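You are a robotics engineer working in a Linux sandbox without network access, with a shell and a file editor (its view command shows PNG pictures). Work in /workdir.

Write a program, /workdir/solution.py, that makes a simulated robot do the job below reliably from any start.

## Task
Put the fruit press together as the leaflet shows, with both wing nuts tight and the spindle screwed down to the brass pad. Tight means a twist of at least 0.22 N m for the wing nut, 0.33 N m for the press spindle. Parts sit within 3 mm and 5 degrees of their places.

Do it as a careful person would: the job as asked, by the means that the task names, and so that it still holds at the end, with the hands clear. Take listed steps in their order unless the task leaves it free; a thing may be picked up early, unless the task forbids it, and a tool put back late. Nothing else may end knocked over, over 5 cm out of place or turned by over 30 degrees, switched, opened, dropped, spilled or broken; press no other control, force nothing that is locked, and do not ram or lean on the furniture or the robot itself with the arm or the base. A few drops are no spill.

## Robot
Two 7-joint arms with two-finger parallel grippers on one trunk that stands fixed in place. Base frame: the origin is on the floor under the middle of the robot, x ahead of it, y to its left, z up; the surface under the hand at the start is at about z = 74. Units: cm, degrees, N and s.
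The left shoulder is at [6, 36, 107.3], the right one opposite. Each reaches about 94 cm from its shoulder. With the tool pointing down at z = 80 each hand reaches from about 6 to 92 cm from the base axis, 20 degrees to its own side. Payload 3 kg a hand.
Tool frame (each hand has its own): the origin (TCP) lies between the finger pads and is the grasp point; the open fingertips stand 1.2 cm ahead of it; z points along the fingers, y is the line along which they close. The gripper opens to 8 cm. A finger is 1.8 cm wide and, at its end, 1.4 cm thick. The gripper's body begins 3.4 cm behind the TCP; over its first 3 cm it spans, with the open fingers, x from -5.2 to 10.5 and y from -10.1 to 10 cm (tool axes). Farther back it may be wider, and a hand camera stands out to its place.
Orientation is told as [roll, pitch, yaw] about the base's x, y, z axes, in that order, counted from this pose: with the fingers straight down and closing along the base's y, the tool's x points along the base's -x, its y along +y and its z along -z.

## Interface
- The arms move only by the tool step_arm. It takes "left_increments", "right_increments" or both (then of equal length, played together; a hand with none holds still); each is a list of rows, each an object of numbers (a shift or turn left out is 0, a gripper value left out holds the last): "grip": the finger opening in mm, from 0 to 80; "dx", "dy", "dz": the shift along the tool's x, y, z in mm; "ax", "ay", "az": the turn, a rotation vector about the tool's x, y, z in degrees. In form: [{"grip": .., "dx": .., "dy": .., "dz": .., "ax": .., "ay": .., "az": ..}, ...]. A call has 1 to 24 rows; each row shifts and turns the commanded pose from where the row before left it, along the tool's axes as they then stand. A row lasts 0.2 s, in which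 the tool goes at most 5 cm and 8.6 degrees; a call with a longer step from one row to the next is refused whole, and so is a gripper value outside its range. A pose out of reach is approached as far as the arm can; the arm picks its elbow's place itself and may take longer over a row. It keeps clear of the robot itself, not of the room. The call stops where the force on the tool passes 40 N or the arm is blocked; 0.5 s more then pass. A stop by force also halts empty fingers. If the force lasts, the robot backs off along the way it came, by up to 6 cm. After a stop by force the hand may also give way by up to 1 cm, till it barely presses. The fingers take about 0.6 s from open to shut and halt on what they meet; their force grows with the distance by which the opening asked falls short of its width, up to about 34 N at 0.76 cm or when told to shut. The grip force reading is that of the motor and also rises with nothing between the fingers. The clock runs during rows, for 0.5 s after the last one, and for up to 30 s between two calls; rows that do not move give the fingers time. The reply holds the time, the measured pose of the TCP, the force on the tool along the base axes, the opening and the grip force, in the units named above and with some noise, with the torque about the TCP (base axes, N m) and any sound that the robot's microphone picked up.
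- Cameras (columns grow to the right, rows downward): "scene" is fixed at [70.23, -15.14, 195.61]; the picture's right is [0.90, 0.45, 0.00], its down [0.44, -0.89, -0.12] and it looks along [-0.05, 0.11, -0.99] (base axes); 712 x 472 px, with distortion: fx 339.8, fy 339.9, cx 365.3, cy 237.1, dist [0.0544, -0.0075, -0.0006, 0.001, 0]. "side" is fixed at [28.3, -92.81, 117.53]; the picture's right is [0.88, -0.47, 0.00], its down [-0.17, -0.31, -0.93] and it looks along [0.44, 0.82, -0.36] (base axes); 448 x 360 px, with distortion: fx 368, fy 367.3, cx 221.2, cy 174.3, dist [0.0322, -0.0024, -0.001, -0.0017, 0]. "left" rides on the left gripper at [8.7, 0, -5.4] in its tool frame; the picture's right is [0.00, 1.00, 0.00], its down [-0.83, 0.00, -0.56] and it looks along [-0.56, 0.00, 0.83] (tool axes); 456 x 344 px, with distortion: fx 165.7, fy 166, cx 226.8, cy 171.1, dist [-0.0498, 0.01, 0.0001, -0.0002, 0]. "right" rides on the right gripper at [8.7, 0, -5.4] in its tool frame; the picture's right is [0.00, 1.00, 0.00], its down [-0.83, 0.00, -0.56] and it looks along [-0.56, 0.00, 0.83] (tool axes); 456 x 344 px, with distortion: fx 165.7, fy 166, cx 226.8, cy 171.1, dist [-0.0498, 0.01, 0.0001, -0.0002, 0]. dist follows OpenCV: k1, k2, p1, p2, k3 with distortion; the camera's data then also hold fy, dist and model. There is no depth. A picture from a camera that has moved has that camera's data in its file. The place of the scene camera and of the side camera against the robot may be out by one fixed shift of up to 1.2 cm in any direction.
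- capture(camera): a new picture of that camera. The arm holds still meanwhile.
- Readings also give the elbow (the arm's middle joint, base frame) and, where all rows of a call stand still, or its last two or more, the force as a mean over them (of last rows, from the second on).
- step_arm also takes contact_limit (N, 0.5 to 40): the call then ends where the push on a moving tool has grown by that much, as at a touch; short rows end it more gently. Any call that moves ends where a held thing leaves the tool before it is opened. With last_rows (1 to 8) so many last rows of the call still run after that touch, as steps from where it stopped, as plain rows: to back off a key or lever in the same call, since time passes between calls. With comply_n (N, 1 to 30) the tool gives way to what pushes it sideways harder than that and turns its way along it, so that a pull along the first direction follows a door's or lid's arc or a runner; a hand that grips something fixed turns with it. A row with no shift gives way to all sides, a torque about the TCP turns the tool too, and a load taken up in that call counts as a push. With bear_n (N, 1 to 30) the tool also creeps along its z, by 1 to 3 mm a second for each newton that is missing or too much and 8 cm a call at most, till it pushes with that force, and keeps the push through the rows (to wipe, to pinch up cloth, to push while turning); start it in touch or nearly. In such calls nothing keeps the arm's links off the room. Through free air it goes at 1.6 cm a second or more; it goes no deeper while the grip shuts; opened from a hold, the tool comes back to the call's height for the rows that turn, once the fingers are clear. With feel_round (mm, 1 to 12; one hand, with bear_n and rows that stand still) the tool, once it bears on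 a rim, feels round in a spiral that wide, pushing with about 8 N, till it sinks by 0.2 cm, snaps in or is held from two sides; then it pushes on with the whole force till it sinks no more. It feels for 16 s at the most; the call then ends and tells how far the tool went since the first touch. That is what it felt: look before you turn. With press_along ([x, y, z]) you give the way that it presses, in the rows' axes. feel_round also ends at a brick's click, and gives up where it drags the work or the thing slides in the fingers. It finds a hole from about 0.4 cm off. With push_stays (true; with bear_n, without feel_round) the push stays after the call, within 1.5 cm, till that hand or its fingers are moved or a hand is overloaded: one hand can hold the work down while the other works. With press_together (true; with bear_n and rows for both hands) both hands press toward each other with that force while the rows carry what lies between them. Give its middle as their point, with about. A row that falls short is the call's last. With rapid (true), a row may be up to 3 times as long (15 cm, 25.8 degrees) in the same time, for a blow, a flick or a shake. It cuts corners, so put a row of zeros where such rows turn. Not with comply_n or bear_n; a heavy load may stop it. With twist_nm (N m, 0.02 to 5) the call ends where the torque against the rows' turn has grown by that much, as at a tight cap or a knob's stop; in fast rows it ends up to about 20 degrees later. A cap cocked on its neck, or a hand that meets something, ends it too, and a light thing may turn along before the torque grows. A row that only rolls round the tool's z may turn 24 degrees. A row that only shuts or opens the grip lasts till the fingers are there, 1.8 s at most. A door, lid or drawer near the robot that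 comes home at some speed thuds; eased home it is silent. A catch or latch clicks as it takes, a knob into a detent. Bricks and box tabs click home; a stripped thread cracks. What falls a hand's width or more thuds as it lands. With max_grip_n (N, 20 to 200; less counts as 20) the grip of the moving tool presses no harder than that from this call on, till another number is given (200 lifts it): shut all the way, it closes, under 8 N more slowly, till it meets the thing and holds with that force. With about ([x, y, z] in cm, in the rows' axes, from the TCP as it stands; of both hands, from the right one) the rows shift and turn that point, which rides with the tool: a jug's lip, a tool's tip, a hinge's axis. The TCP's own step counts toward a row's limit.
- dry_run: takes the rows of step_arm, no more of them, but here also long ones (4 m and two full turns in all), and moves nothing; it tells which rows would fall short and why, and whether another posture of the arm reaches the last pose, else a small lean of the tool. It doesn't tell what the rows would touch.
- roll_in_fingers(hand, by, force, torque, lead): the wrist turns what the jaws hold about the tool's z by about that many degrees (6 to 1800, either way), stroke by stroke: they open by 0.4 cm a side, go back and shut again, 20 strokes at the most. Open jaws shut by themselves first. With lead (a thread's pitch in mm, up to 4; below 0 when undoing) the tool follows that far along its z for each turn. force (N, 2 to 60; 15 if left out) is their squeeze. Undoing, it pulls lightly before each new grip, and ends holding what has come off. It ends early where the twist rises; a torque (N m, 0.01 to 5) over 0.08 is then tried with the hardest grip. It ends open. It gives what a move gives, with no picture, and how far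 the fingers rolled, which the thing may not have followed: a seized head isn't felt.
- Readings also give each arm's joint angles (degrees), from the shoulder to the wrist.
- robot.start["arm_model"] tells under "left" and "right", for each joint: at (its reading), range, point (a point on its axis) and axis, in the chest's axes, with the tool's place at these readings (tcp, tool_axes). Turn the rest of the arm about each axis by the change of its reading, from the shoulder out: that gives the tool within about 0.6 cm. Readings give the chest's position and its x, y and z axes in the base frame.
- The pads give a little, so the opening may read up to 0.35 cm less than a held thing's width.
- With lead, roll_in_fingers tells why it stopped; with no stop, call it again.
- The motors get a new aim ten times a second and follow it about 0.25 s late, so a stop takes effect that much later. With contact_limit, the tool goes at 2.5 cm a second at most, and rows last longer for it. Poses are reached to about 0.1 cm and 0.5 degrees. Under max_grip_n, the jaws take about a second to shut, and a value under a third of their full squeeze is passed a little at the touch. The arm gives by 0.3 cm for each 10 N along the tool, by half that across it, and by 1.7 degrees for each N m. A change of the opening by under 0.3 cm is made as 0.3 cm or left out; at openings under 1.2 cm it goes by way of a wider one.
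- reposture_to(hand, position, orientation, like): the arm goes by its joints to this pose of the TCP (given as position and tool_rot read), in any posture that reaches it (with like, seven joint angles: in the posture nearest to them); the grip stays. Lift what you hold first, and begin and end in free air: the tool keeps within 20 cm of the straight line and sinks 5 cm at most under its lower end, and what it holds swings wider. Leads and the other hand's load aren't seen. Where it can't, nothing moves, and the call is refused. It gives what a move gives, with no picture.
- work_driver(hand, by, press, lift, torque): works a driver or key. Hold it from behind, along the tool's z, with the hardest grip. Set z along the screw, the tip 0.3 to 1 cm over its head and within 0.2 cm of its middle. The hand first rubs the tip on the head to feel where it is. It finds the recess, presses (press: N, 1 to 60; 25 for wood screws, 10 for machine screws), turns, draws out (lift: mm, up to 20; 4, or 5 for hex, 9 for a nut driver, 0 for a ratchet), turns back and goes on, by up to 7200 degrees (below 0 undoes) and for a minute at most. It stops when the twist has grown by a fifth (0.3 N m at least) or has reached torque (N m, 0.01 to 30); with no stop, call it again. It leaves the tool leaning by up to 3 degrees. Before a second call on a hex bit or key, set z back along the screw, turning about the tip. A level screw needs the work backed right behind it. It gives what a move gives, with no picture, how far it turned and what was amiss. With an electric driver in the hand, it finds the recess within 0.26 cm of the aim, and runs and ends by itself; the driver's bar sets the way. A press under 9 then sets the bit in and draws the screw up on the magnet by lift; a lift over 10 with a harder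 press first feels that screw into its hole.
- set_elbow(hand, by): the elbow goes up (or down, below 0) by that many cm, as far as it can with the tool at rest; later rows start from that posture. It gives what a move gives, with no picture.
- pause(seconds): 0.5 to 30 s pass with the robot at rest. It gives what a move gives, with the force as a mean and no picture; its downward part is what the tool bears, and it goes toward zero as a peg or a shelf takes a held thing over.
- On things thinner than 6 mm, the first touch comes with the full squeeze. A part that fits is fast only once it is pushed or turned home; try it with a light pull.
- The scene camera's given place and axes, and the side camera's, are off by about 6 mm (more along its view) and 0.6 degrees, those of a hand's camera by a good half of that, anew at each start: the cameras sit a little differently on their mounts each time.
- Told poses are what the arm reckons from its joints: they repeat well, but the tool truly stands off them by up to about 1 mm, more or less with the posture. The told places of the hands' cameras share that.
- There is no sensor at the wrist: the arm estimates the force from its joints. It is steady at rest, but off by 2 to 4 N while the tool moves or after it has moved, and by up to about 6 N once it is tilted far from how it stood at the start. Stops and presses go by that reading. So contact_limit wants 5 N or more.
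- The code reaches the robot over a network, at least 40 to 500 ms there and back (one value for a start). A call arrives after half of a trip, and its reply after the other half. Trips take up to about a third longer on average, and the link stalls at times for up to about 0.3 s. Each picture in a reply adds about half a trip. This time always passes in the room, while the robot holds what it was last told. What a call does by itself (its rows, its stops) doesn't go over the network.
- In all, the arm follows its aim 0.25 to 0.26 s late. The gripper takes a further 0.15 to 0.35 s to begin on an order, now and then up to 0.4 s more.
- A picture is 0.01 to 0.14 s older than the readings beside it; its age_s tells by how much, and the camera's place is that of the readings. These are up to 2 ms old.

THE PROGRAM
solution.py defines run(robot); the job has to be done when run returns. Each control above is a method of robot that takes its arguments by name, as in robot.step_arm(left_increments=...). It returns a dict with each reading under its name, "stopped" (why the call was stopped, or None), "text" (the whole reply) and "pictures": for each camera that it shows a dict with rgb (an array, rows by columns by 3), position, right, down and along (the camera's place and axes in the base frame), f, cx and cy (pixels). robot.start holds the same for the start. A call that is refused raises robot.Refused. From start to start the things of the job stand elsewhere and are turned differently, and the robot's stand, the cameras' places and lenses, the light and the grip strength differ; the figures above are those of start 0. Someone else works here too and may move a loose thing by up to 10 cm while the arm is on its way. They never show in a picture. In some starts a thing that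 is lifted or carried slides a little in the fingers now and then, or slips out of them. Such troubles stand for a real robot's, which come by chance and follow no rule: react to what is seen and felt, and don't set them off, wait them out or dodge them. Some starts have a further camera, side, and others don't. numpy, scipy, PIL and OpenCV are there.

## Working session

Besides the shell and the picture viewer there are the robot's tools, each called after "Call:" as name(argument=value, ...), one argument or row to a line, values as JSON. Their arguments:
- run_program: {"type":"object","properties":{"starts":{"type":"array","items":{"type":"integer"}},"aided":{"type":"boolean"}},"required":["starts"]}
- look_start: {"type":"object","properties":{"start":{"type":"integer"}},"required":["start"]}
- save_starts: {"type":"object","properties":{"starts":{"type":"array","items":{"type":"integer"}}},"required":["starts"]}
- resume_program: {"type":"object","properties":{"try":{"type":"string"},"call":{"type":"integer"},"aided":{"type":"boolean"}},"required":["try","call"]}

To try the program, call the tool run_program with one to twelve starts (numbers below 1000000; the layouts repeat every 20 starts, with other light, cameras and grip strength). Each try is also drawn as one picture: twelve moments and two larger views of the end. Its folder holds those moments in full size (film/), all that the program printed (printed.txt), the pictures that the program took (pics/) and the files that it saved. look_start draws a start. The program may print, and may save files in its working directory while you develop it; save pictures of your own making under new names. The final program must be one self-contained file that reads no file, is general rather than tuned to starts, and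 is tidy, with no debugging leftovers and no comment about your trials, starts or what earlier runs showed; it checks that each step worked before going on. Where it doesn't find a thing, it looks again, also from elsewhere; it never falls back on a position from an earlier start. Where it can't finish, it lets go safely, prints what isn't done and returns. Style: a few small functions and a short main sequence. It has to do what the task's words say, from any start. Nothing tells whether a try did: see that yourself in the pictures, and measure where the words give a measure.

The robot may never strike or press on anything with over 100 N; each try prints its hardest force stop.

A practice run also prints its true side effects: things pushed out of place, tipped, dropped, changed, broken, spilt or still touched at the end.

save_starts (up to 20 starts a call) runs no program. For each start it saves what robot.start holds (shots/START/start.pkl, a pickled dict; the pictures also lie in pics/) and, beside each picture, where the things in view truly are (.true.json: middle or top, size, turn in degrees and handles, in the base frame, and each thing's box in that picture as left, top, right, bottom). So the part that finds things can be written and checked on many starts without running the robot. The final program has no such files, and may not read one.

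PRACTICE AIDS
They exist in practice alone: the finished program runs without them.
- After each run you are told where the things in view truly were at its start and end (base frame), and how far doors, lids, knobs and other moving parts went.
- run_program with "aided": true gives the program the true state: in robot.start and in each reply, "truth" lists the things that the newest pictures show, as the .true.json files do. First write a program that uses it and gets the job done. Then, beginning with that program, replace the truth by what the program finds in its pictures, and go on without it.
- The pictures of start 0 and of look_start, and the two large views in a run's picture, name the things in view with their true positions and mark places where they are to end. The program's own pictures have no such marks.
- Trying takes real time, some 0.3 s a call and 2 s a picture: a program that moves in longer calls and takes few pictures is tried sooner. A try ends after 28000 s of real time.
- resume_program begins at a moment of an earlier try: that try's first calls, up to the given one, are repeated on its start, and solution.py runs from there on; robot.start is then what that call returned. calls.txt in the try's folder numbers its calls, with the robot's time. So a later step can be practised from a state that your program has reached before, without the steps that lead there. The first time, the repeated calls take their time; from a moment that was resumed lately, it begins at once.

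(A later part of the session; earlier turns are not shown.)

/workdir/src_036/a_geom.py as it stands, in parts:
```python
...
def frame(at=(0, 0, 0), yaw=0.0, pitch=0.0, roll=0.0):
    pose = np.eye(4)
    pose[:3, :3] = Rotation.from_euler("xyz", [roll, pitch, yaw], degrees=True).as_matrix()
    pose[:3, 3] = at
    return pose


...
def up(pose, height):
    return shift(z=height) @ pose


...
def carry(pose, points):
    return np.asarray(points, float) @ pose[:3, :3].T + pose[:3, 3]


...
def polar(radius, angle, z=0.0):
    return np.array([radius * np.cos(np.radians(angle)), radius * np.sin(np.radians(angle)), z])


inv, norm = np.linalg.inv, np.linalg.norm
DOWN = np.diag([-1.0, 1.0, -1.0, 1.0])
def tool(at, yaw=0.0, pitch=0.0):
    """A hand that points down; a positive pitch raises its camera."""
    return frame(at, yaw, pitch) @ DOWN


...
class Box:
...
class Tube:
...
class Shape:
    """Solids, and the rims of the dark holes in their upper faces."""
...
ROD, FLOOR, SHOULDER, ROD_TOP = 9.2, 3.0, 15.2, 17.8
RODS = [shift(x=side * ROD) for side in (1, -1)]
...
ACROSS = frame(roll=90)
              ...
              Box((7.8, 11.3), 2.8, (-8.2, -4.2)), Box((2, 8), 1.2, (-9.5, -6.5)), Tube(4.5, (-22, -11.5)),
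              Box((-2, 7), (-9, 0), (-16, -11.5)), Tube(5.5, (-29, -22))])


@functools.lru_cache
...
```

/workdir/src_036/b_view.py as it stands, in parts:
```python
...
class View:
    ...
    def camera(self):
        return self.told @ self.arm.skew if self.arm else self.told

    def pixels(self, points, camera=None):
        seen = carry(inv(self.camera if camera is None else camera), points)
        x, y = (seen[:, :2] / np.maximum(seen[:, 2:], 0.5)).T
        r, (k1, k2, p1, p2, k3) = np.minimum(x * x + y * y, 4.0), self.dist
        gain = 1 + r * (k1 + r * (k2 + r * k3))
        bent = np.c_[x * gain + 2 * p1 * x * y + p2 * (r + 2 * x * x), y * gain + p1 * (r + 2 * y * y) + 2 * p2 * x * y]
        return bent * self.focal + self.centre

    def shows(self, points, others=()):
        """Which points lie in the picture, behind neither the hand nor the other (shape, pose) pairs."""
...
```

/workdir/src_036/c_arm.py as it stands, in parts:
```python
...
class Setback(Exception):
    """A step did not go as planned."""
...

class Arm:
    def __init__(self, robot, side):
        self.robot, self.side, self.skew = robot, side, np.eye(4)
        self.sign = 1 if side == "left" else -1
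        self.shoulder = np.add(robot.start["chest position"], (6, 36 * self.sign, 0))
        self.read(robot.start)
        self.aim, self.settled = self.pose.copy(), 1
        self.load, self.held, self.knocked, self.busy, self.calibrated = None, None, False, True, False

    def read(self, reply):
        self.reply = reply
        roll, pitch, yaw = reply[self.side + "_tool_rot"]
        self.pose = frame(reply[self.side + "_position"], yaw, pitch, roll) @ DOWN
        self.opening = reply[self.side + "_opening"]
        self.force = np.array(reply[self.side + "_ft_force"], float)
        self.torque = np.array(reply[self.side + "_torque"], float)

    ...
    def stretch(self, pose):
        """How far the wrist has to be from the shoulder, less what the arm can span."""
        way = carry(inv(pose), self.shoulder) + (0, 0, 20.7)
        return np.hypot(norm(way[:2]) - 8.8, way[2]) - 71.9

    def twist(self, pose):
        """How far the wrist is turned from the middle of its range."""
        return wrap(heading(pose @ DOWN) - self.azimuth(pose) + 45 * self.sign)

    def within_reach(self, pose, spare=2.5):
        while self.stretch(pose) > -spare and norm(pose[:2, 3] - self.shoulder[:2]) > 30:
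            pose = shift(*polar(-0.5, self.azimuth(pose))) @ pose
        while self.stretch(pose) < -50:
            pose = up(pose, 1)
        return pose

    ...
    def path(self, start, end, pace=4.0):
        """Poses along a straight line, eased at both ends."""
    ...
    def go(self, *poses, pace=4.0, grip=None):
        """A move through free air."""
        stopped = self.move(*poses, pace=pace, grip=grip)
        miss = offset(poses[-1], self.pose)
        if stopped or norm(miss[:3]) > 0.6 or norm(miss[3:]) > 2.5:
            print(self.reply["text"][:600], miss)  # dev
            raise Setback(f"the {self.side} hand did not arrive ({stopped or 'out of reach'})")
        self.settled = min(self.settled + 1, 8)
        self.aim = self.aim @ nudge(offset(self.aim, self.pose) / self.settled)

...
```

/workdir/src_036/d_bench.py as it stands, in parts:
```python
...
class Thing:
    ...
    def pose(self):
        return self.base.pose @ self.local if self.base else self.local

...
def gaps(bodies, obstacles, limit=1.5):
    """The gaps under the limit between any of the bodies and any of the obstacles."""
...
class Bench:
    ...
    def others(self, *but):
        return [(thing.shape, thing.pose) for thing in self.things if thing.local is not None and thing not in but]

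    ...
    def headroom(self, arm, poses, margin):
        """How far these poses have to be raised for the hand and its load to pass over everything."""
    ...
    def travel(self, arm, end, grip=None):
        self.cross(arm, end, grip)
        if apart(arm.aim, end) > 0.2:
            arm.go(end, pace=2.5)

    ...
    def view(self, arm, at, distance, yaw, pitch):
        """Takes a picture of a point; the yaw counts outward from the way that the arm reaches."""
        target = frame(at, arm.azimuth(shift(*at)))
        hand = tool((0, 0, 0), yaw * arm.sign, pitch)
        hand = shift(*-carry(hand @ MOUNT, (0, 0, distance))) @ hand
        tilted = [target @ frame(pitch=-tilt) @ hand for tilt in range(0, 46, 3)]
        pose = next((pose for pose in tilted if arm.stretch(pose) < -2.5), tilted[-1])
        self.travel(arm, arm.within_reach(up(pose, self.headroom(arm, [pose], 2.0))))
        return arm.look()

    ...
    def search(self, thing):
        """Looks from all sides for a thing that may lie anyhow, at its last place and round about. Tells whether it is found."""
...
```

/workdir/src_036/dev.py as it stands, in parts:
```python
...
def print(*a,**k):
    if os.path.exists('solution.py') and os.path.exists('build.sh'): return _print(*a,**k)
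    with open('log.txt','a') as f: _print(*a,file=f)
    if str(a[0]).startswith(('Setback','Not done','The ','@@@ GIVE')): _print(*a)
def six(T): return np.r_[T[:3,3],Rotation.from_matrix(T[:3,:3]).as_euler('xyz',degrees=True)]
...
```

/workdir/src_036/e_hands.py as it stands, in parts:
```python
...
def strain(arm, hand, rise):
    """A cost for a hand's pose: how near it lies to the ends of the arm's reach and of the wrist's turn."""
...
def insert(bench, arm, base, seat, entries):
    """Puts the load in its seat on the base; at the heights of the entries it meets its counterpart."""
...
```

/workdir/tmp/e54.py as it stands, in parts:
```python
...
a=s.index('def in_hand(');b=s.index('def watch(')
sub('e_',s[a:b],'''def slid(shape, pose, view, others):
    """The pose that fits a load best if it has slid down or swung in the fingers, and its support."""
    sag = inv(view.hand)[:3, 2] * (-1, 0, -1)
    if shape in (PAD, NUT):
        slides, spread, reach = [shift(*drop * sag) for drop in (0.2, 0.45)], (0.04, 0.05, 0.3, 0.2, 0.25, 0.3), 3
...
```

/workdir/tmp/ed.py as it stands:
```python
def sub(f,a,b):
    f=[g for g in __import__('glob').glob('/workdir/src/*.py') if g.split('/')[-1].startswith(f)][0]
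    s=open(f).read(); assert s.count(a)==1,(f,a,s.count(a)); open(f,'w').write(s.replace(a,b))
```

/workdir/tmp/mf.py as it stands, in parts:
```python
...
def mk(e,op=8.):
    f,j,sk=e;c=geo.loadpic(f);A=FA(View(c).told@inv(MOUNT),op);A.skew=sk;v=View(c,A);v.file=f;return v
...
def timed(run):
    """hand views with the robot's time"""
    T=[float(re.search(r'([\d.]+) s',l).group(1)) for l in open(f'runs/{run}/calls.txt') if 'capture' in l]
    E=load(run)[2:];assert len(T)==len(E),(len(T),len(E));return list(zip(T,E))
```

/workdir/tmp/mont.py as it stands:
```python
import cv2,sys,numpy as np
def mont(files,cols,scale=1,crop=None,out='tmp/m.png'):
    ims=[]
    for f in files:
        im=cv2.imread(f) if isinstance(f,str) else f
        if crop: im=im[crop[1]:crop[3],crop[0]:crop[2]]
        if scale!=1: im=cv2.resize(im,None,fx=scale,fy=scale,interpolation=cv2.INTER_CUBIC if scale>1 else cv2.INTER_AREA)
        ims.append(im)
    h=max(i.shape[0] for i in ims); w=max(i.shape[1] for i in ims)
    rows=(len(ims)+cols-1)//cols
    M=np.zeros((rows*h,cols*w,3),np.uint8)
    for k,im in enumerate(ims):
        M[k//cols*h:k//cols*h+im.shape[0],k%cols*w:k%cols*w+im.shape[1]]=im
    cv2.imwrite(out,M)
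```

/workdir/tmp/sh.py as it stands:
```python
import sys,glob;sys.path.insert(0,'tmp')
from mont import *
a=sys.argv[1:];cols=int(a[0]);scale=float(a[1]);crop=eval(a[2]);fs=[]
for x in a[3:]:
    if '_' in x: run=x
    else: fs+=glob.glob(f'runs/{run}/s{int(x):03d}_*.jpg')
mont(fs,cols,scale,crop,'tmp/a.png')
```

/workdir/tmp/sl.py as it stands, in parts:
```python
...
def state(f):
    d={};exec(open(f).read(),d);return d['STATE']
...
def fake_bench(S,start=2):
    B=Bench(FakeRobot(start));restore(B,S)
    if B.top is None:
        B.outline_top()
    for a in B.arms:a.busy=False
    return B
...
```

```bash
cd /workdir && sed -n '517,533p;645,663p;693,715p' runs/036_start122/log.txt | cut -c1-250; python3 tmp/sh.py 3 0.45 None 036_start122 66 67 68 69 70 71
```

```text
##### fasten_nut
=== state at 985.2
spot nut [ 35.67 -25.67  74.     0.     0.    90.  ] 1.08
spot nut [ 35.67 -25.67  74.     0.     0.   145.  ] 1.1
  sight nut [ 0.01 -0.07 -0.    0.    0.   -1.62] 0.81
choose nut 0.09 [ 35.7  -25.61  75.5    0.     0.   143.38] [ 51.98 -10.03  93.29   0.     0.    89.08]
  sight nut [-0.05 -0.05 -0.    0.    0.   -0.33] 0.74
  sight nut [ 0.    0.03  0.01  0.    0.   -0.  ] 0.74
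  shut t=1010.2 [ 35.79 -25.58  75.44   0.     0.2  142.9 ] F [ 0.1 -0.7  2.5] T [0.17 0.15 0.05] open 1.7 28.8  
  held [-0.01  0.06 -0.01 -0.01 -0.   -0.06] 0.77
  slid? [ 0.    0.06 -0.02 -0.01 -0.   -0.06] 0.79 False
  sight bar [-0.03 -0.01  0.01  0.    0.    0.  ] 0.86
    [s066]
  miss [ 0.02  0.04 -0.   -0.09 -0.   -0.2 ]
  STOP t=1020.9 [  52.01  -10.03   93.06   -0.1     0.1  -145.9 ] F [ 0.1 -1.2  1. ] T [0.23 0.16 0.2 ] open 0.0 22.6 stopped in row 7 (right hand): the held thing left the tool; {'heard': 'thud'}
Setback with the wing nuts: the nut has slipped out of the fingers.
    [s067]
  search 3 0.71 [ 39.38 -16.38  75.09   5.38  -0.54 152.66]
    [s069]
##### fasten_nut
=== state at 1089.5
spot pan [51.8 -0.5 74.   0.   0.   0. ] 0.67
  sight pan [-0.01 -0.04 -0.01  0.    0.    0.15] 0.62
spot nut [ 39.67 -14.33  74.     0.     0.   135.  ] 0.52
  sight nut [-0.63  0.53 -0.    0.    0.   53.87] 0.39
    [s070]
spot nut [ 68.33   8.    74.     0.     0.   135.  ] 0.8
  elbow 9.4 -51.4 -27.4 [-1.7, -48.2, -17.1]
spot nut [69.33  9.67 74.    0.    0.   45.  ] 0.9
  sight nut [ 0.09  0.06  0.    0.    0.   26.33] 0.48
choose nut 3.37 [ 69.35   9.77  76.54  -0.     0.   -18.67] [ 36.   -28.    76.54   0.     0.    60.  ]
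  sight nut [ 0.08 -0.18 -0.    0.    0.   -0.01] 0.4
    [s071]
Setback with the wing nuts: the nut is not where it was.
    [s072]
##### fasten_nut
choose nut 5.15 [  69.07    9.44   76.39   -0.     30.   -176.13] [ 48.5  -47.71  76.39   0.    30.    30.  ]
  sight nut [ 0.01 -0.49  0.    0.    0.   -7.44] 0.49
  STOP t=1321.5 [  69.22    9.56   83.69    0.1    30.1  -178.3 ] F [-0.5  0.5  2.3] T [-0.11  0.04 -0.16] open 5.4 0.0 stopped in row 3 (right hand): the arm was blocked (forearm  {'the right forearm leant on something, up to 55 N': '', 'stops so fa
clock: 1321.5
left_position: [33.98, 45.99, 104.97]
left_tool_rot: [-0.1, -0.1, 0.1]
left_ft_force: [0.0, -0.3, -0.5]
left_torque: [0.12, 0.01, 0.11]
left_opening: 2.25
left_finger_force: 0.0
left_joint angles: [-18.2, -46.5, -1.5, 162.4, -1.1, 64.0, -18.6]
left_elbow: [-10.49, 30.81, 135.0]
right_position: [69.22, 9.56, 83.69]
right_tool_rot: [0.1, 30.1, -178.3]
right_ft_force: [-0.5, 0.5, 2.3]
right_torque: [-0.11, 0.04, -0.16]
right_opening: 5.4
right_finger_force: 0.0
right_joint angles: [38.5, 50.0, -2.8, 85.2, -38.1, 24.5, -112.3]
right_elbow: [29.31, -17.99, 121.32]
right joints allow a [ 1.87  0.01 -3.89  2.54  0.1  -4.56]
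Setback with the wing nuts: the right hand did not arrive (stopped in row 3 (right hand): the arm was blocked (forearm on something outside); the commanded pose is now the measured one).
    [s077]
```

View /workdir/tmp/a.png

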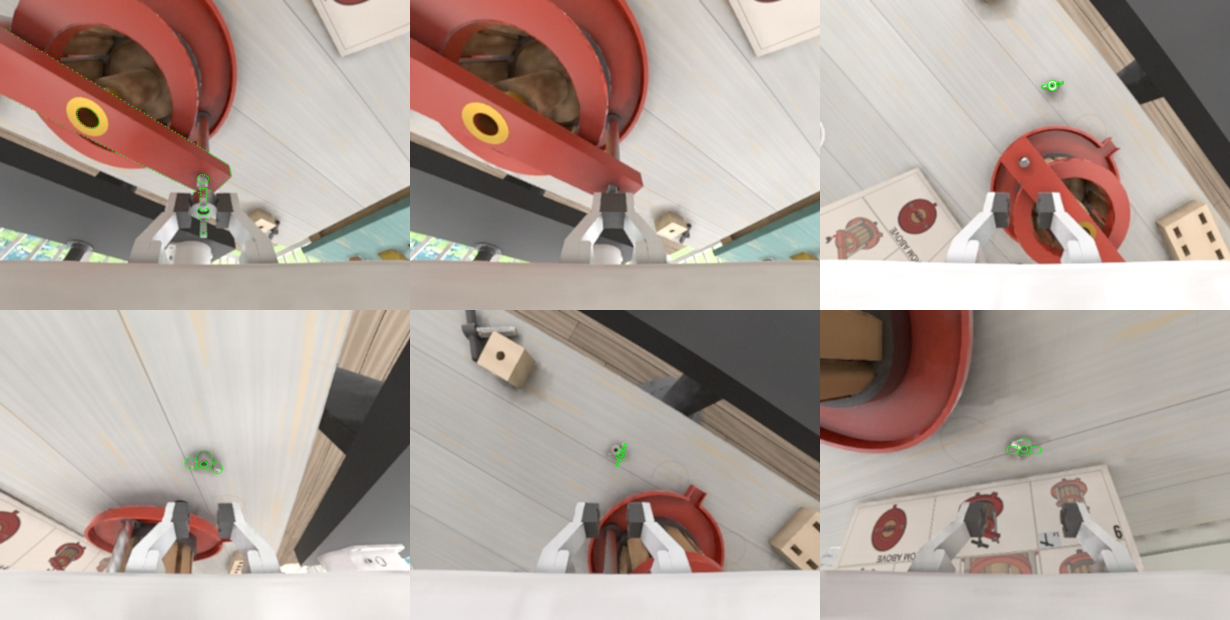

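```bash
cd /workdir && grep -n "spot nut" runs/036_start122/log.txt | head -8; python3 - <<'E'
import sys;sys.path.insert(0,'tmp')
from mf import *
E=timed('036_start122')
sel=[(t,e) for t,e in E if 1020<t<1200]
ims=[]
for t,e in sel:
    v=mk(e)
    for P in ((39.4,-16.4,75),(69.2,9.6,75),(60,-16,75)):
        if v.shows(np.array([P],float))[0] and P[0]!=60:
            u=v.pixels(np.array([P],float))[0];d=norm(v.camera[:3,3]-P);r=max(8,int(166*4/d))
            im=cv2.getRectSubPix(np.clip(v.rgb,0,255).astype(np.uint8),(2*r,2*r),tuple(map(float,u)))
            im=cv2.resize(im,(200,200),interpolation=cv2.INTER_CUBIC)[:,:,::-1].copy();cv2.putText(im,'%.0f x%.0f d%.0f'%(t,P[0],d),(2,14),0,.5,(0,0,255),1);ims.append((P[0],im))
ims=[i for p,i in ims if p<50][:12]+[i for p,i in ims if p>50][-12:]
while len(ims)%6: ims.append(0*ims[0])
cv2.imwrite('tmp/a.png',np.vstack([np.hstack(ims[k:k+6]) for k in range(0,len(ims),6)]))
E
```

```text
21:spot nut [ 34.   -31.67  74.     0.     0.   130.  ] 0.76
22:spot nut [ 40.67 -16.    74.     0.     0.   105.  ] 0.69
519:spot nut [ 35.67 -25.67  74.     0.     0.    90.  ] 1.08
520:spot nut [ 35.67 -25.67  74.     0.     0.   145.  ] 1.1
651:spot nut [ 39.67 -14.33  74.     0.     0.   135.  ] 0.52
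654:spot nut [ 68.33   8.    74.     0.     0.   135.  ] 0.8
656:spot nut [69.33  9.67 74.    0.    0.   45.  ] 0.9
667:spot nut [ 69.35   9.77  74.     0.     0.   105.  ] 0.95
```

View /workdir/tmp/a.png

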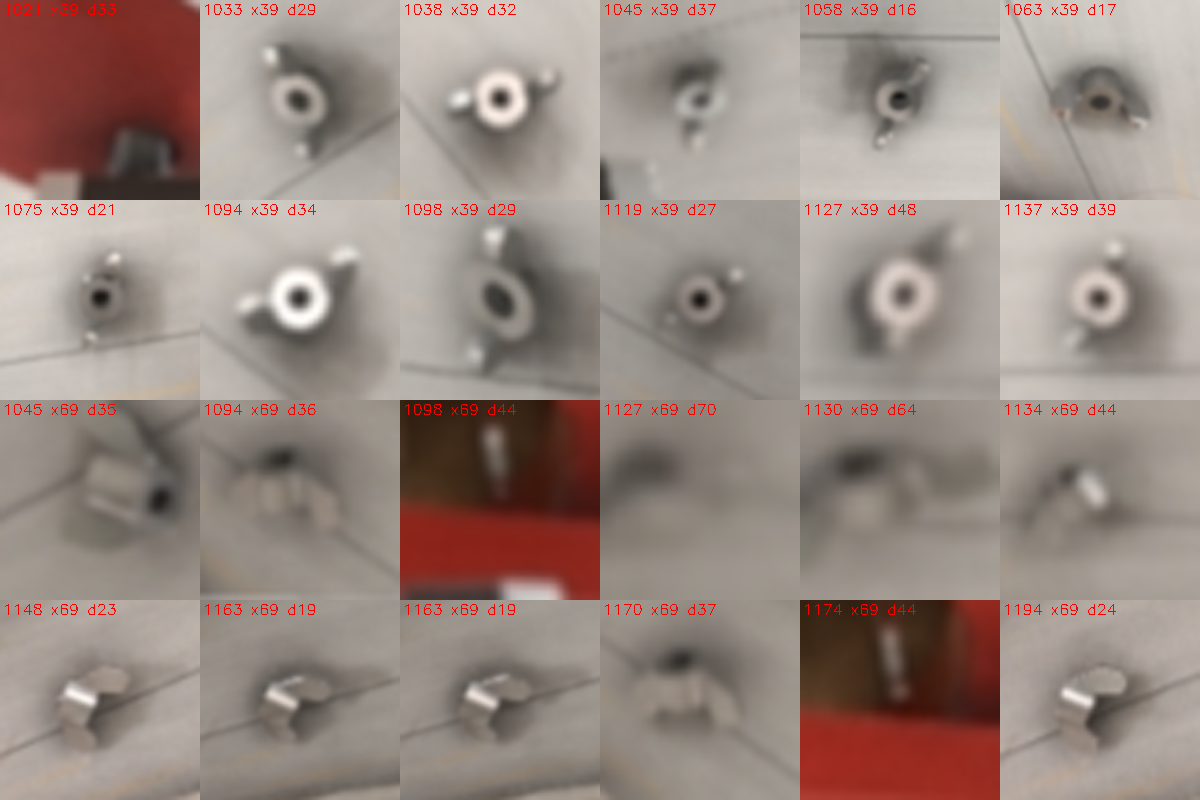

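```bash
cd /workdir && sed -n '278,310p' runs/036_start122/log.txt | cut -c1-200 | grep -v "^left_\|^right_[^j]\|^clock"; echo; sed -n '612,692p' runs/036_start118/log.txt | cut -c1-130 | grep -v "rest \["
```

```text
left hand out of reach, approached as far as the arm can: row 1 (row 1: the arm would meet the robot's body; short by 0.6 cm and 0.0 degrees)
Setback with the staves: the left hand did not arrive (out of reach).
    [s036]
##### retrieve
=== state at 578.9
right_joint angles: [-0.4, -48.6, -18.3, 161.9, -15.3, 65.8, -6.6]
left joints allow a turn ab [ 0.09 -0.04 -1.45  0.   -0.1   0.1 ]
Setback with picking up the stave: the left hand did not arrive (out of reach).
    [s037]
##### retrieve

spot spindle [ 65.78 -51.58  74.59  -0.   -84.8  -60.  ] 0.88
  sight spindle [-0.05 -0.54 -0.03 -5.24  0.26  5.77] 0.8
spot block [ 50.43 -40.53  74.     0.     0.    80.  ] 0.93
  sight block [-0.02 -0.   -0.04  0.    0.    9.84] 1.0
choose spindle 0.74 [ 63.31 -47.49  75.54   0.   -20.03 -65.26] [ 50.82 -40.13  79.45  -0.    64.8   44.84]
  elbow 15.4 26.3 -25.2 [15.4, 26.3, -25.2]
  sight spindle [ 0.02 -0.    0.02  0.27  0.    5.76] 0.87
  sight spindle [ 0.01  0.01 -0.05 -0.02 -0.    6.06] 0.9
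  shut t=1222.6 [ 63.29 -47.52  75.55   0.   -20.   -64.9 ] F [ 1.   0.8 -0.2] T [-0.02 -0.03  0.  ] open 1.29 43.9  
  sight block [0.12 0.06 0.04 0.   0.   0.06] 0.85
  rolled 8.005491715865146 0.71
  held [-0.01  0.    0.01  0.   -0.    0.01] 0.72
  slid? [-0.24  0.03 -0.    0.32 -3.88 -0.1 ] 0.86 False
    [s069]
  rolled 0.009902818881451314 0.7
  held [-0.    0.    0.01  0.01  0.03  0.01] 0.71
  slid? [-0.19  0.   -0.06  0.32 -4.17 -0.02] 0.82 False
    [s070]
  miss [-0.06  0.   -0.02  0.13  0.1   0.16]
  STOP t=1240.2 [ 51.1  -40.05  82.59   0.6   64.9   37.6 ] F [2.2 2.5 0. ] T [-0.33 -0.13  0.17] open 1.29 43.4 stopped in row 4 
  lowered, 3.00 left t=1240.2 [ 51.1  -40.05  82.59   0.6   64.9   37.6 ] F [2.2 2.5 0. ] T [-0.33 -0.13  0.17] open 1.29 43.4 sto
  rolled 0.06766658369995732 0.7
  held [-0.01  0.    0.01 -0.04  0.03 -0.09] 0.7
  slid? [-0.17  0.01 -0.24  0.26 -7.44 -0.23] 0.83 False
    [s071]
  miss [-0.06  0.03 -0.1   0.24  0.12  0.23]
  STOP t=1245.4 [ 51.04 -40.12  82.56  -0.5   64.7   36.1 ] F [ 1.3  2.5 -1.9] T [-0.51  0.05  0.06] open 1.29 44.3 stopped in row
  lowered, 2.91 left t=1245.4 [ 51.04 -40.12  82.56  -0.5   64.7   36.1 ] F [ 1.3  2.5 -1.9] T [-0.51  0.05  0.06] open 1.29 44.3 
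  rolled -0.09535615882375591 0.8
  held [-0.01  0.    0.   -0.04  0.05 -0.13] 0.82
  slid? [-0.1  -0.01 -0.13  0.28 -4.08 -0.12] 0.83 False
    [s072]
  miss [-0.    0.03 -0.06  0.36  0.05  0.14]
  STOP t=1250.3 [ 51.19 -40.    82.58  -0.6   64.7   36.6 ] F [ 2.2  2.8 -0.4] T [-0.33 -0.07  0.14] open 1.29 44.0 stopped in row
  lowered, 2.88 left t=1250.3 [ 51.19 -40.    82.58  -0.6   64.7   36.6 ] F [ 2.2  2.8 -0.4] T [-0.33 -0.07  0.14] open 1.29 44.0 
  rolled 0.012917930398458934 0.8
  held [ 0.    0.   -0.   -0.03  0.03 -0.06] 0.8
  slid? [-0.08 -0.01 -0.14  0.32 -4.14  0.01] 0.83 False
    [s073]
  miss [ 0.    0.04 -0.04  0.44  0.06 -0.35]
  STOP t=1255.6 [ 51.04 -40.16  82.57  -0.6   64.7   36.5 ] F [2.  2.4 0.9] T [-0.16 -0.14  0.  ] open 1.29 44.0 stopped in row 4 
  lowered, 2.87 left t=1255.6 [ 51.04 -40.16  82.57  -0.6   64.7   36.5 ] F [2.  2.4 0.9] T [-0.16 -0.14  0.  ] open 1.29 44.0 sto
  rolled 0.035569934590899306 0.8
  held [-0.    0.    0.   -0.01  0.01 -0.03] 0.79
  slid? [-0.09 -0.01 -0.14  0.29 -4.27  0.01] 0.83 False
    [s074]
  miss [-0.01  0.03 -0.04 -0.    0.04  0.19]
  STOP t=1260.8 [ 51.01 -39.93  82.58  -0.5   64.6   36.1 ] F [ 2.1  1.7 -0.4] T [-0.25 -0.08  0.03] open 1.29 43.5 stopped in row
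  lowered, 2.86 left t=1260.8 [ 51.01 -39.93  82.58  -0.5   64.6   36.1 ] F [ 2.1  1.7 -0.4] T [-0.25 -0.08  0.03] open 1.29 43.5 
  rolled 0.02365444465762166 0.79
  held [ 0.    0.   -0.   -0.02  0.02 -0.07] 0.79
  slid? [-0.09 -0.01 -0.14  0.25 -4.21 -0.03] 0.81 False
    [s075]
  miss [ 0.03 -0.   -0.04  0.02 -0.05  0.21]
  STOP t=1266.2 [ 51.22 -40.14  82.59  -0.6   64.6   36.5 ] F [ 1.4  2.8 -0.5] T [-0.35 -0.04  0.08] open 1.29 43.5 stopped in row
  lowered, 2.87 left t=1266.2 [ 51.22 -40.14  82.59  -0.6   64.6   36.5 ] F [ 1.4  2.8 -0.5] T [-0.35 -0.04  0.08] open 1.29 43.5 
  rolled -0.023332590104021892 0.81
  held [ 0.    0.   -0.   -0.03  0.   -0.05] 0.81
  slid? [ 0.01  0.01 -0.01 -0.13  0.   -0.13] 0.83 False
    [s076]
  miss [-0.01  0.   -0.03  0.12 -0.06 -0.31]
  STOP t=1271.0 [ 51.41 -39.93  82.6   -0.6   64.7   36.3 ] F [ 1.1  2.9 -0.7] T [-0.43 -0.12  0.09] open 1.29 43.7 stopped in row
  lowered, 2.89 left t=1271.0 [ 51.41 -39.93  82.6   -0.6   64.7   36.3 ] F [ 1.1  2.9 -0.7] T [-0.43 -0.12  0.09] open 1.29 43.7 
  rolled -0.06577286202191979 0.82
  held [-0.    0.   -0.   -0.01 -0.01 -0.04] 0.82
  slid? [-0.01  0.01 -0.07 -0.09 -1.5  -0.33] 0.81 False
    [s077]
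  miss [-0.03  0.04  0.02  0.13  0.03 -0.08]
  rolled 0.0767956847167238 0.78
  held [ 0.    0.   -0.   -0.02 -0.02 -0.07] 0.78
  slid? [-0.1  -0.01 -0.16  0.31 -4.76  0.06] 0.79 False
  STOP t=1280.5 [ 50.81 -40.32  79.61  -0.6   64.7   36.3 ] F [1.9 2.4 0.3] T [-0.25 -0.13  0.06] open 1.29 43.9 stopped in row 9 
  lowered, -0.07 left t=1280.5 [ 50.81 -40.32  79.61  -0.6   64.7   36.3 ] F [1.9 2.4 0.3] T [-0.25 -0.13  0.06] open 1.29 43.9 st
  stands [ 0.13 -0.08 -0.16 -0.23 -0.34  0.54] 0.93
    [s078]
```

```bash
cd /workdir && python3 tmp/sh.py 3 0.9 "(230,200,690,620)" 036_start118 70 71 76 036_start121 $(sed -n '505,526p' runs/036_start121/log.txt | grep -o '\[s[0-9]*' | cut -c3- | head -3 | sed 's/^0*//'); sed -n '498,530p' runs/036_start121/log.txt | cut -c1-130;  sed -n '262,279p' runs/036_start122/log.txt | cut -c1-160
```

```text
  sight spindle [ 0.   -0.1  -0.   -0.46 -0.    0.48] 0.85
  sight spindle [ 0.    0.15 -0.07  1.13  0.   -0.43] 0.8
  shut t=1114.2 [  58.82  -43.81   75.63    0.    -13.   -108.7 ] F [0.4 2.2 0.3] T [-0.09 -0.11 -0.2 ] open 1.31 24.0  
  sight block [ 0.1   0.05  0.04  0.    0.   -0.03] 1.0
  rolled 1.4067173952088565 0.69
  held [-0.    0.   -0.   -0.   -0.03 -0.03] 0.68
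  slid? [-0.04  0.   -0.23 -0.03 -5.51 -0.04] 0.79 False
    [s068]
  rolled 0.017597446767586743 0.69
  held [-0.    0.   -0.    0.   -0.02  0.01] 0.69
  slid? [-0.03  0.01 -0.23 -0.05 -5.25 -0.09] 0.76 False
    [s069]
  miss [ 0.04  0.03  0.03 -0.03 -0.05  0.18]
  STOP t=1131.9 [ 51.17 -40.34  82.32   0.    71.8   13.5 ] F [0.2 0.3 3.5] T [ 0.2  -0.45 -0.25] open 1.31 24.4 stopped in row 5 
  lowered, 2.78 left t=1131.9 [ 51.17 -40.34  82.32   0.    71.8   13.5 ] F [0.2 0.3 3.5] T [ 0.2  -0.45 -0.25] open 1.31 24.4 sto
  rolled 0.2526584814006667 0.65
  held [ 0.   -0.   -0.   -0.01 -0.03 -0.02] 0.63
  slid? [-0.02  0.   -0.15 -0.03 -3.29 -0.11] 0.75 True
    [s070]
  miss [ 0.33 -0.09  0.06 -0.04 -3.34 -0.07]
  rolled -0.026666558382374268 0.73
  held [ 0.   -0.   -0.    0.03  0.01  0.04] 0.73
  slid? [-0.01  0.01 -0.11 -0.06 -2.48 -0.11] 0.82 True
    [s071]
  miss [ 0.32 -0.06  0.05 -0.17 -2.32 -0.16]
  rolled -0.09175629560505442 0.74
  held [ 0.   -0.   -0.   -0.01  0.03 -0.05] 0.74
  slid? [ 0.03 -0.01  0.14  0.16  3.35  0.14] 0.78 True
    [s072]
  miss [-0.46 -0.07 -0.01 -0.2   3.44 -0.15]
  rolled 0.08160405352365482 0.75
  held [-0.   -0.    0.    0.01 -0.03  0.02] 0.74
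  slid? [-0.02 -0.   -0.1   0.05 -2.39  0.05] 0.76 False
  stands [-0.    0.02 -0.02 -0.03  0.18  0.23] 0.97
    [s035]
##### seat_stave
=== state at 561.8
choose stave 1.31 [ 35.81  42.54  84.34  -0.   -26.    79.13] [ 50.42   5.18  87.18  -0.   -26.    14.16]
  elbow 9.5 16.6 34.2 [9.5, 16.6, 34.2]
  sight rack [ 0.12 -0.06  0.    0.    0.    0.02] 0.9
  sight stave [0.02 0.01 0.01 0.   0.   0.13] 0.77
clock: 574.3
left_position: [35.93, 42.58, 87.6]
left_tool_rot: [-0.2, -26.2, 79.2]
left_ft_force: [0.4, -0.7, 1.2]
left_torque: [0.02, -0.02, 0.18]
left_opening: 2.65
left_finger_force: 0.1
left_joint angles: [-28.4, -18.3, 21.4, 173.4, -51.9, 23.3, 119.7]
left_elbow: [5.1, 32.11, 139.7]
left hand out of reach, approached as far as the arm can: row 1 (row 1: the arm would meet the robot's body; short by 0.6 cm and 0.0 degrees)
```

View /workdir/tmp/a.png

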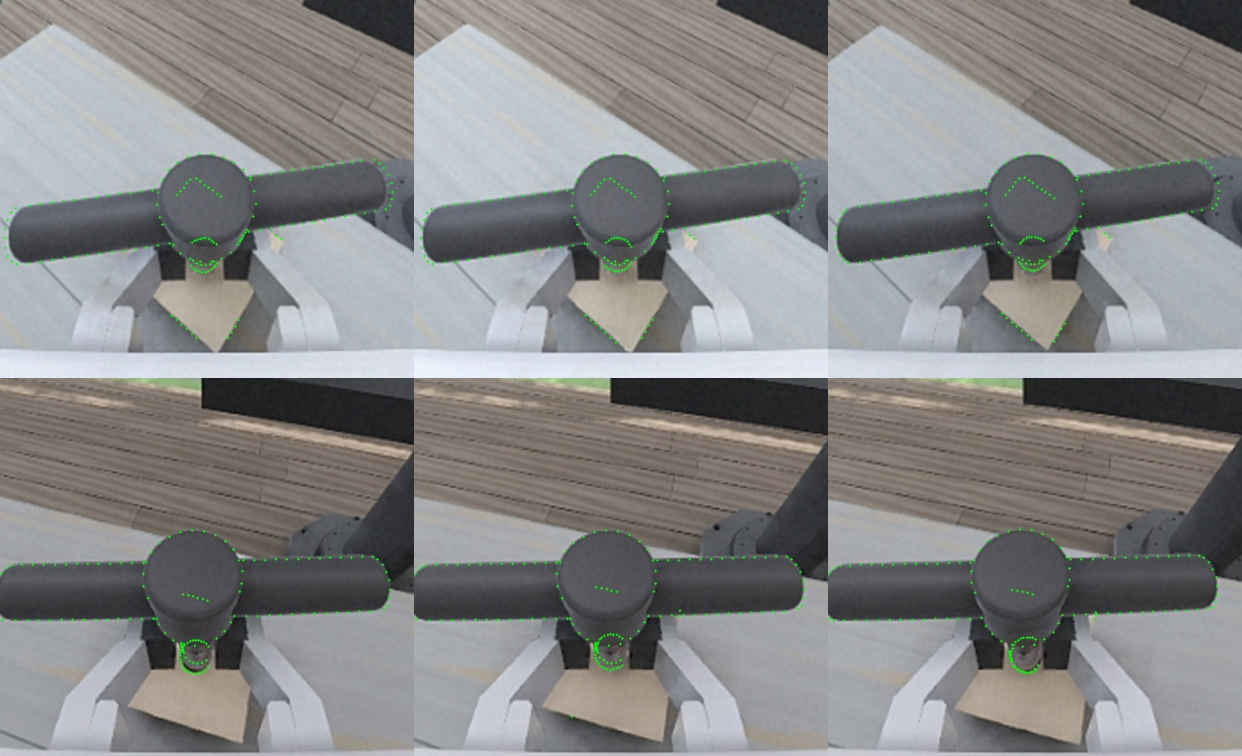

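```bash
cd /workdir && python3 - <<'E'
import glob,re
for run in sorted(glob.glob('runs/03[3-6]_*')):
    L=open(run+'/log.txt').read().split('\n')
    for n,l in enumerate(L):
        if l.startswith('choose spindle') and re.search(r'(64|71)\.\d+ +\S+ *\]$',l):
            out=[]
            for m in L[n+1:n+90]:
                if m.startswith('  sight block') or m.startswith('  stands'): out.append(m[2:45])
                if m.startswith('  slid?') and not any('slid' in o for o in out): out.append(m[2:])
                if m.startswith('  lowered'): out.append(m.split()[1])
                if m.startswith(('  stands','Setback')):break
            print(run[5:],l[-16:],*out)
E
```

```text
034_start112    64.8   29.92] sight block [ 0.07  0.1   0.06  0.    0.    slid? [-0.09  0.03  0.02 -0.08 -0.77 -0.1 ] 0.78 False -0.24 stands [ 0.03  0.08 -0.18  0.44 -1.51 -0.23
034_start117    64.8   30.09] sight block [0.06 0.02 0.06 0.   0.   0.14] slid? [-0.03  0.02 -0.01 -0.23 -0.69 -0.27] 0.76 False 2.75 2.79 -0.15 stands [ 0.12 -0.   -0.14  0.27 -0.67  0.24
035_start10    64.8   30.02] sight block [0.1  0.08 0.05 0.   0.   0.53] slid? [-0.02 -0.01 -0.05  0.02 -1.14  0.08] 0.72 False -0.13 stands [ 0.08  0.01 -0.17  0.19 -0.99 -0.22
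035_start3    64.8   45.14] sight block [ 0.07  0.09  0.05  0.    0.    slid? [-0.07 -0.01 -0.15 -0.02 -3.66 -0.29] 0.71 False 2.80 -0.22 stands [ 0.1  -0.13 -0.21 -0.43 -0.4   0.23
035_start6    64.8   30.19] sight block [0.08 0.03 0.03 0.   0.   0.33] slid? [-0.07  0.02 -0.05 -0.18 -1.81 -0.3 ] 0.74 False -0.01 stands [ 0.12  0.04 -0.12  0.16 -0.6   0.64
036_start118    64.8   44.93]
036_start118    64.8   44.84] sight block [0.12 0.06 0.04 0.   0.   0.06] slid? [-0.24  0.03 -0.    0.32 -3.88 -0.1 ] 0.86 False 3.00 2.91 2.88 2.87 2.86 2.87 2.89 -0.07 stands [ 0.13 -0.08 -0.16 -0.23 -0.34  0.54
036_start119    64.8   29.8 ] sight block [0.1  0.03 0.05 0.   0.   0.71] slid? [ 0.04 -0.02  0.03  0.13  0.95  0.22] 0.75 False -0.06 stands [ 0.07  0.07 -0.14 -0.12 -1.18 -0.17
036_start121    71.8   14.68] sight block [ 0.1   0.05  0.04  0.    0.    slid? [-0.04  0.   -0.23 -0.03 -5.51 -0.04] 0.79 False 2.78 -0.19 stands [ 0.07  0.03 -0.13  0.02 -0.77 -0.06
```

```bash
cd /workdir && sed -n '283,309p' runs/036_start122/log.txt | cut -c1-200 | grep "left"; cat > tmp/t49.py <<'E'
from mf import *
B=fake_bench(state(sorted(glob.glob('runs/036_start122/state_*.txt'))[-1]))
A=B.left
for h in (tool((35.93,42.58,87.6),79.2,-26.2),tool((35.81,42.54,84.34),79.2,-26.2)): print(A.stretch(h),A.twist(h),strain(A,h,12))
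# distribution of stretch in all logged chosen grasps
import re
S=[]
for run in glob.glob('runs/03[2-6]_*'):
    for l in open(run+'/log.txt'):
        if l.startswith('choose stave'):
            v=list(map(float,re.findall(r'\[(.*?)\]',l)[0].split()));h=frame(v[:3],v[5],v[4],v[3])@DOWN;S.append((round(min(A.stretch(h),A.stretch(up(h,3)),A.stretch(up(h,9))),1),round(A.stretch(up(h,3)),1),run[5:],v))
for s in sorted(S)[:14]:print(s)
E
python3 tmp/t49.py; grep -h "did not arrive" runs/03[2-6]_*/log.txt | cut -c1-110 | sort | uniq -c
```

```text
Setback with the staves: the left hand did not arrive (out of reach).
left_position: [33.94, 36.35, 99.44]
left_tool_rot: [0.0, -0.1, 72.5]
left_ft_force: [0.7, 0.6, 0.5]
left_torque: [-0.1, 0.25, 0.07]
left_opening: 4.64
left_finger_force: 0.1
left_joint angles: [14.4, -48.0, -17.3, 170.5, -15.3, 57.1, 83.6]
left_elbow: [-11.0, 42.91, 134.3]
left joints allow a turn ab [ 0.09 -0.04 -1.45  0.   -0.1   0.1 ]
Setback with picking up the stave: the left hand did not arrive (out of reach).
-52.326823049541375 111.77870035395074 0.2751902251246381
-51.956010606047016 111.80358543127062 0.11180358543127063
(np.float64(-52.7), np.float64(-52.7), '036_start122', [33.17, 29.09, 84.16, 0.0, 0.0, -100.85])
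(np.float64(-52.6), np.float64(-52.6), '032_start14', [33.65, 35.47, 84.32, 0.0, 15.0, -91.68])
(np.float64(-52.6), np.float64(-52.6), '034_start114', [33.63, 35.38, 84.31, 0.0, 15.0, -91.78])
(np.float64(-52.4), np.float64(-52.4), '036_start122', [35.81, 42.54, 84.34, -0.0, -26.0, 79.13])
(np.float64(-52.2), np.float64(-52.2), '032_start14', [33.49, 30.81, 84.25, -0.0, 7.0, -91.67])
(np.float64(-52.2), np.float64(-52.2), '034_start114', [33.5, 30.83, 84.3, 0.0, 7.0, -91.77])
(np.float64(-52.1), np.float64(-52.1), '036_start122', [32.23, 24.51, 84.18, 0.0, 0.0, -100.95])
(np.float64(-51.6), np.float64(-51.6), '032_start14', [33.44, 26.23, 84.22, 0.0, 0.0, -91.6])
(np.float64(-51.6), np.float64(-51.6), '034_start114', [33.42, 26.2, 84.23, 0.0, 0.0, -91.75])
(np.float64(-51.4), np.float64(-51.4), '036_start122', [34.12, 33.62, 84.27, 0.0, 15.0, 79.21])
(np.float64(-49.6), np.float64(-49.6), '032_start14', [33.79, 40.02, 84.37, -0.0, 26.0, 88.3])
(np.float64(-49.5), np.float64(-49.5), '034_start114', [33.8, 40.01, 84.41, 0.0, 26.0, 88.22])
(np.float64(-48.5), np.float64(-48.5), '032_start14', [33.97, 49.22, 84.24, 0.0, -7.0, -91.65])
(np.float64(-48.5), np.float64(-48.5), '034_start114', [34.03, 49.19, 84.3, 0.0, -7.0, -91.77])
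      2 Setback with picking up the ram: the right hand did not arrive (out of reach).
      1 Setback with picking up the ram: the right hand did not arrive (stopped in row 3 (right hand): the force on th
      1 Setback with picking up the spindle: the left hand did not arrive (out of reach).
      8 Setback with picking up the spindle: the right hand did not arrive (out of reach).
      1 Setback with picking up the spindle: the right hand did not arrive (stopped in row 2 (right hand): the force o
      5 Setback with picking up the spindle: the right hand did not arrive (stopped in row 4 (right hand): the force o
      1 Setback with picking up the spindle: the right hand did not arrive (stopped in row 5 (right hand): the force o
      1 Setback with picking up the spindle: the right hand did not arrive (stopped in row 9 (right hand): the force o
      1 Setback with picking up the stave: the left hand did not arrive (out of reach).
      1 Setback with the staves: the left hand did not arrive (out of reach).
      1 Setback with the wing nuts: the right hand did not arrive (stopped in row 3 (right hand): the arm was blocked 
      1 Setback with the wing nuts: the right hand did not arrive (stopped in row 4 (right hand): the arm was blocked 
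      1 Setback: the right hand did not arrive (out of reach).
```

```bash
cd /workdir && cat > tmp/e58.py <<'E'
from ed import sub
sub('a_','''              Box((-2, 7), (-9, 0), (-16, -11.5)), Tube(5.5, (-29, -22))])
''','''              Box((-2, 7), (-9, 0), (-16, -11.5)), Tube(5.5, (-29, -22))])
FOREARM = Shape([Tube(5.0, (-9, 9), pose=ACROSS), Box((0, 20), 18, 9)])
''')
sub('c_','''class Arm:
''','''class OutOfReach(Setback):
    """A hand has come only near to where it should go."""


class Arm:
''')
sub('c_','''    def twist(self, pose):
''','''    def forearm(self, pose):
        """Where the forearm lies for a hand's pose, with the elbow up: from the wrist along its x."""
        way = carry(inv(pose), self.shoulder)
        wrist = carry(pose, polar(8.8, np.degrees(np.arctan2(way[1], way[0])), -20.7))
        way = self.shoulder - wrist
        rise = np.arcsin(way[2] / norm(way)) + np.arccos(min(1, (norm(way) ** 2 + 39.3 ** 2 - 32.6 ** 2) / (2 * 39.3 * norm(way))))
        return frame(wrist, np.degrees(np.arctan2(way[1], way[0])), -np.degrees(rise))

    def twist(self, pose):
''')
sub('c_','''        if stopped or norm(miss[:3]) > 0.6 or norm(miss[3:]) > 2.5:
            print(self.reply["text"][:600], miss)  # dev
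            raise Setback(f"the {self.side} hand did not arrive ({stopped or 'out of reach'})")
''','''        if stopped:
            raise Setback(f"the {self.side} hand did not arrive ({stopped})")
        if norm(miss[:3]) > 0.6 or norm(miss[3:]) > 2.5:
            print("reach", six(self.pose @ DOWN), self.reply[self.side + "_joint angles"], miss)  # dev
            raise OutOfReach(f"the {self.side} hand does not reach its place")
''')
sub('d_','''        self.travel(arm, arm.within_reach(up(pose, self.headroom(arm, [pose], 2.0))))
''','''        with contextlib.suppress(OutOfReach):
            self.travel(arm, arm.within_reach(up(pose, self.headroom(arm, [pose], 2.0))))
''')
E
python3 tmp/e58.py; cat > tmp/t50.py <<'E'
from mf import *
import re
B=fake_bench(state(sorted(glob.glob('runs/036_start122/state_*.txt'))[-1]))
A=B.right
def gap(B,A,h,*but): return gaps([(FOREARM,A.forearm(h))],B.others(*but),6).min()
for l in open('runs/036_start122/log.txt'):
    if 'STOP' in l and 'blocked' in l:
        v=list(map(float,re.findall(r'\[(.*?)\]',l)[0].split()));h=frame(v[:3],v[5],v[4],v[3])@DOWN;F=A.forearm(h);print(v,six(F),carry(F,(39.3,0,0)),gap(B,A,h),[carry(inv(F),carry(B.pan.pose@r,(0,0,ROD_TOP))) for r in RODS])
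out=[]
for run in sorted(glob.glob('runs/03[2-6]_*')):
    B=None
    for l in open(run+'/log.txt'):
        if l.startswith('=== state'):
            f='%s/state_%05.0f.txt'%(run,float(l.split()[-1])*10);B=None
        if l.startswith('choose'):
            B=B or fake_bench(state(f));name=l.split()[1]
            for k,t in enumerate(re.findall(r'\[(.*?)\]',l)):
                v=list(map(float,t.split()));h=frame(v[:3],v[5],v[4],v[3])@DOWN;A=B.left if name in('ring','stave') else B.right
                g=gap(B,A,h)
                if g<3: out.append((round(g,1),run[5:],name,k,v))
for o in sorted(out)[:30]:print(*o)
E
python3 tmp/t50.py
```

```text
[69.22, 9.56, 83.69, 0.1, 30.1, -178.3] [  53.63    2.92   98.48   -0.    -35.39 -140.73] [ 28.82 -17.36 121.24] 1.9621836734005074 [array([-5.81, -5.11, -4.05]), array([  3.78,   9.04, -10.87])]
[69.32, 9.78, 84.07, -0.5, 30.6, -174.5] [  53.66    2.38   98.42    0.    -35.9  -141.14] [ 28.87 -17.59 121.47] 1.9920696891002505 [array([-6.04, -5.57, -3.79]), array([  3.41,   8.66, -10.63])]
-4.7 036_start122 nut 0 [69.01, 9.33, 76.39, -0.0, 30.0, -164.4]
-4.6 036_start122 nut 0 [69.07, 9.44, 76.39, -0.0, 30.0, -176.13]
-4.6 036_start122 nut 0 [69.13, 9.28, 76.39, 0.0, 30.0, -176.07]
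-4.4 036_start122 nut 0 [69.0, 9.5, 76.39, 0.0, 30.0, -179.31]
-0.7 036_start122 nut 0 [69.31, 9.53, 76.52, -0.0, -10.0, 6.79]
-0.5 036_start122 nut 0 [69.46, 9.36, 76.52, -0.0, -10.0, 1.63]
-0.4 036_start122 nut 0 [69.45, 9.5, 76.52, -0.0, -10.0, 0.61]
2.2 034_start114 ring 1 [60.32, 8.19, 78.51, 0.0, 0.0, -69.83]
2.2 036_start122 nut 0 [69.02, 9.77, 76.54, -0.0, 0.0, -20.47]
2.3 032_start15 ring 1 [55.68, -1.75, 78.5, 0.0, 0.0, -73.05]
2.3 033_start15 ring 1 [55.71, -1.75, 78.51, 0.0, 0.0, -73.06]
2.4 033_start14 ring 1 [60.3, 8.19, 78.51, 0.0, 0.0, -69.97]
2.4 033_start15 ring 1 [55.7, -1.74, 78.5, 0.0, 0.0, -73.02]
2.4 034_start117 ring 1 [70.05, -2.15, 78.51, 0.0, 0.0, -75.43]
2.4 036_start122 nut 0 [69.35, 9.77, 76.54, -0.0, 0.0, -18.67]
2.5 032_start12 ring 1 [69.43, -3.69, 78.51, 0.0, 0.0, -76.51]
2.6 032_start14 ring 1 [60.31, 8.2, 78.51, 0.0, 0.0, -69.94]
2.6 033_start14 ring 1 [60.29, 8.17, 78.51, 0.0, 0.0, -69.91]
2.6 033_start17 ring 1 [70.15, -2.04, 78.49, 0.0, 0.0, -75.32]
2.6 033_start19 ring 1 [58.33, -2.1, 78.51, 0.0, 0.0, -82.28]
2.6 034_start115 ring 1 [55.7, -1.71, 78.5, 0.0, 0.0, -72.87]
2.6 035_start10 ring 1 [67.39, -3.46, 78.5, 0.0, 0.0, -75.81]
2.6 036_start118 ring 1 [61.39, 8.33, 78.49, 0.0, 0.0, -33.07]
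2.8 036_start119 ring 1 [58.55, -2.11, 78.5, 0.0, 0.0, -82.34]
2.8 036_start122 ring 1 [58.05, -0.87, 78.51, 0.0, 0.0, -90.97]
2.9 034_start112 ring 1 [69.48, -3.81, 78.52, 0.0, 0.0, -76.73]
```

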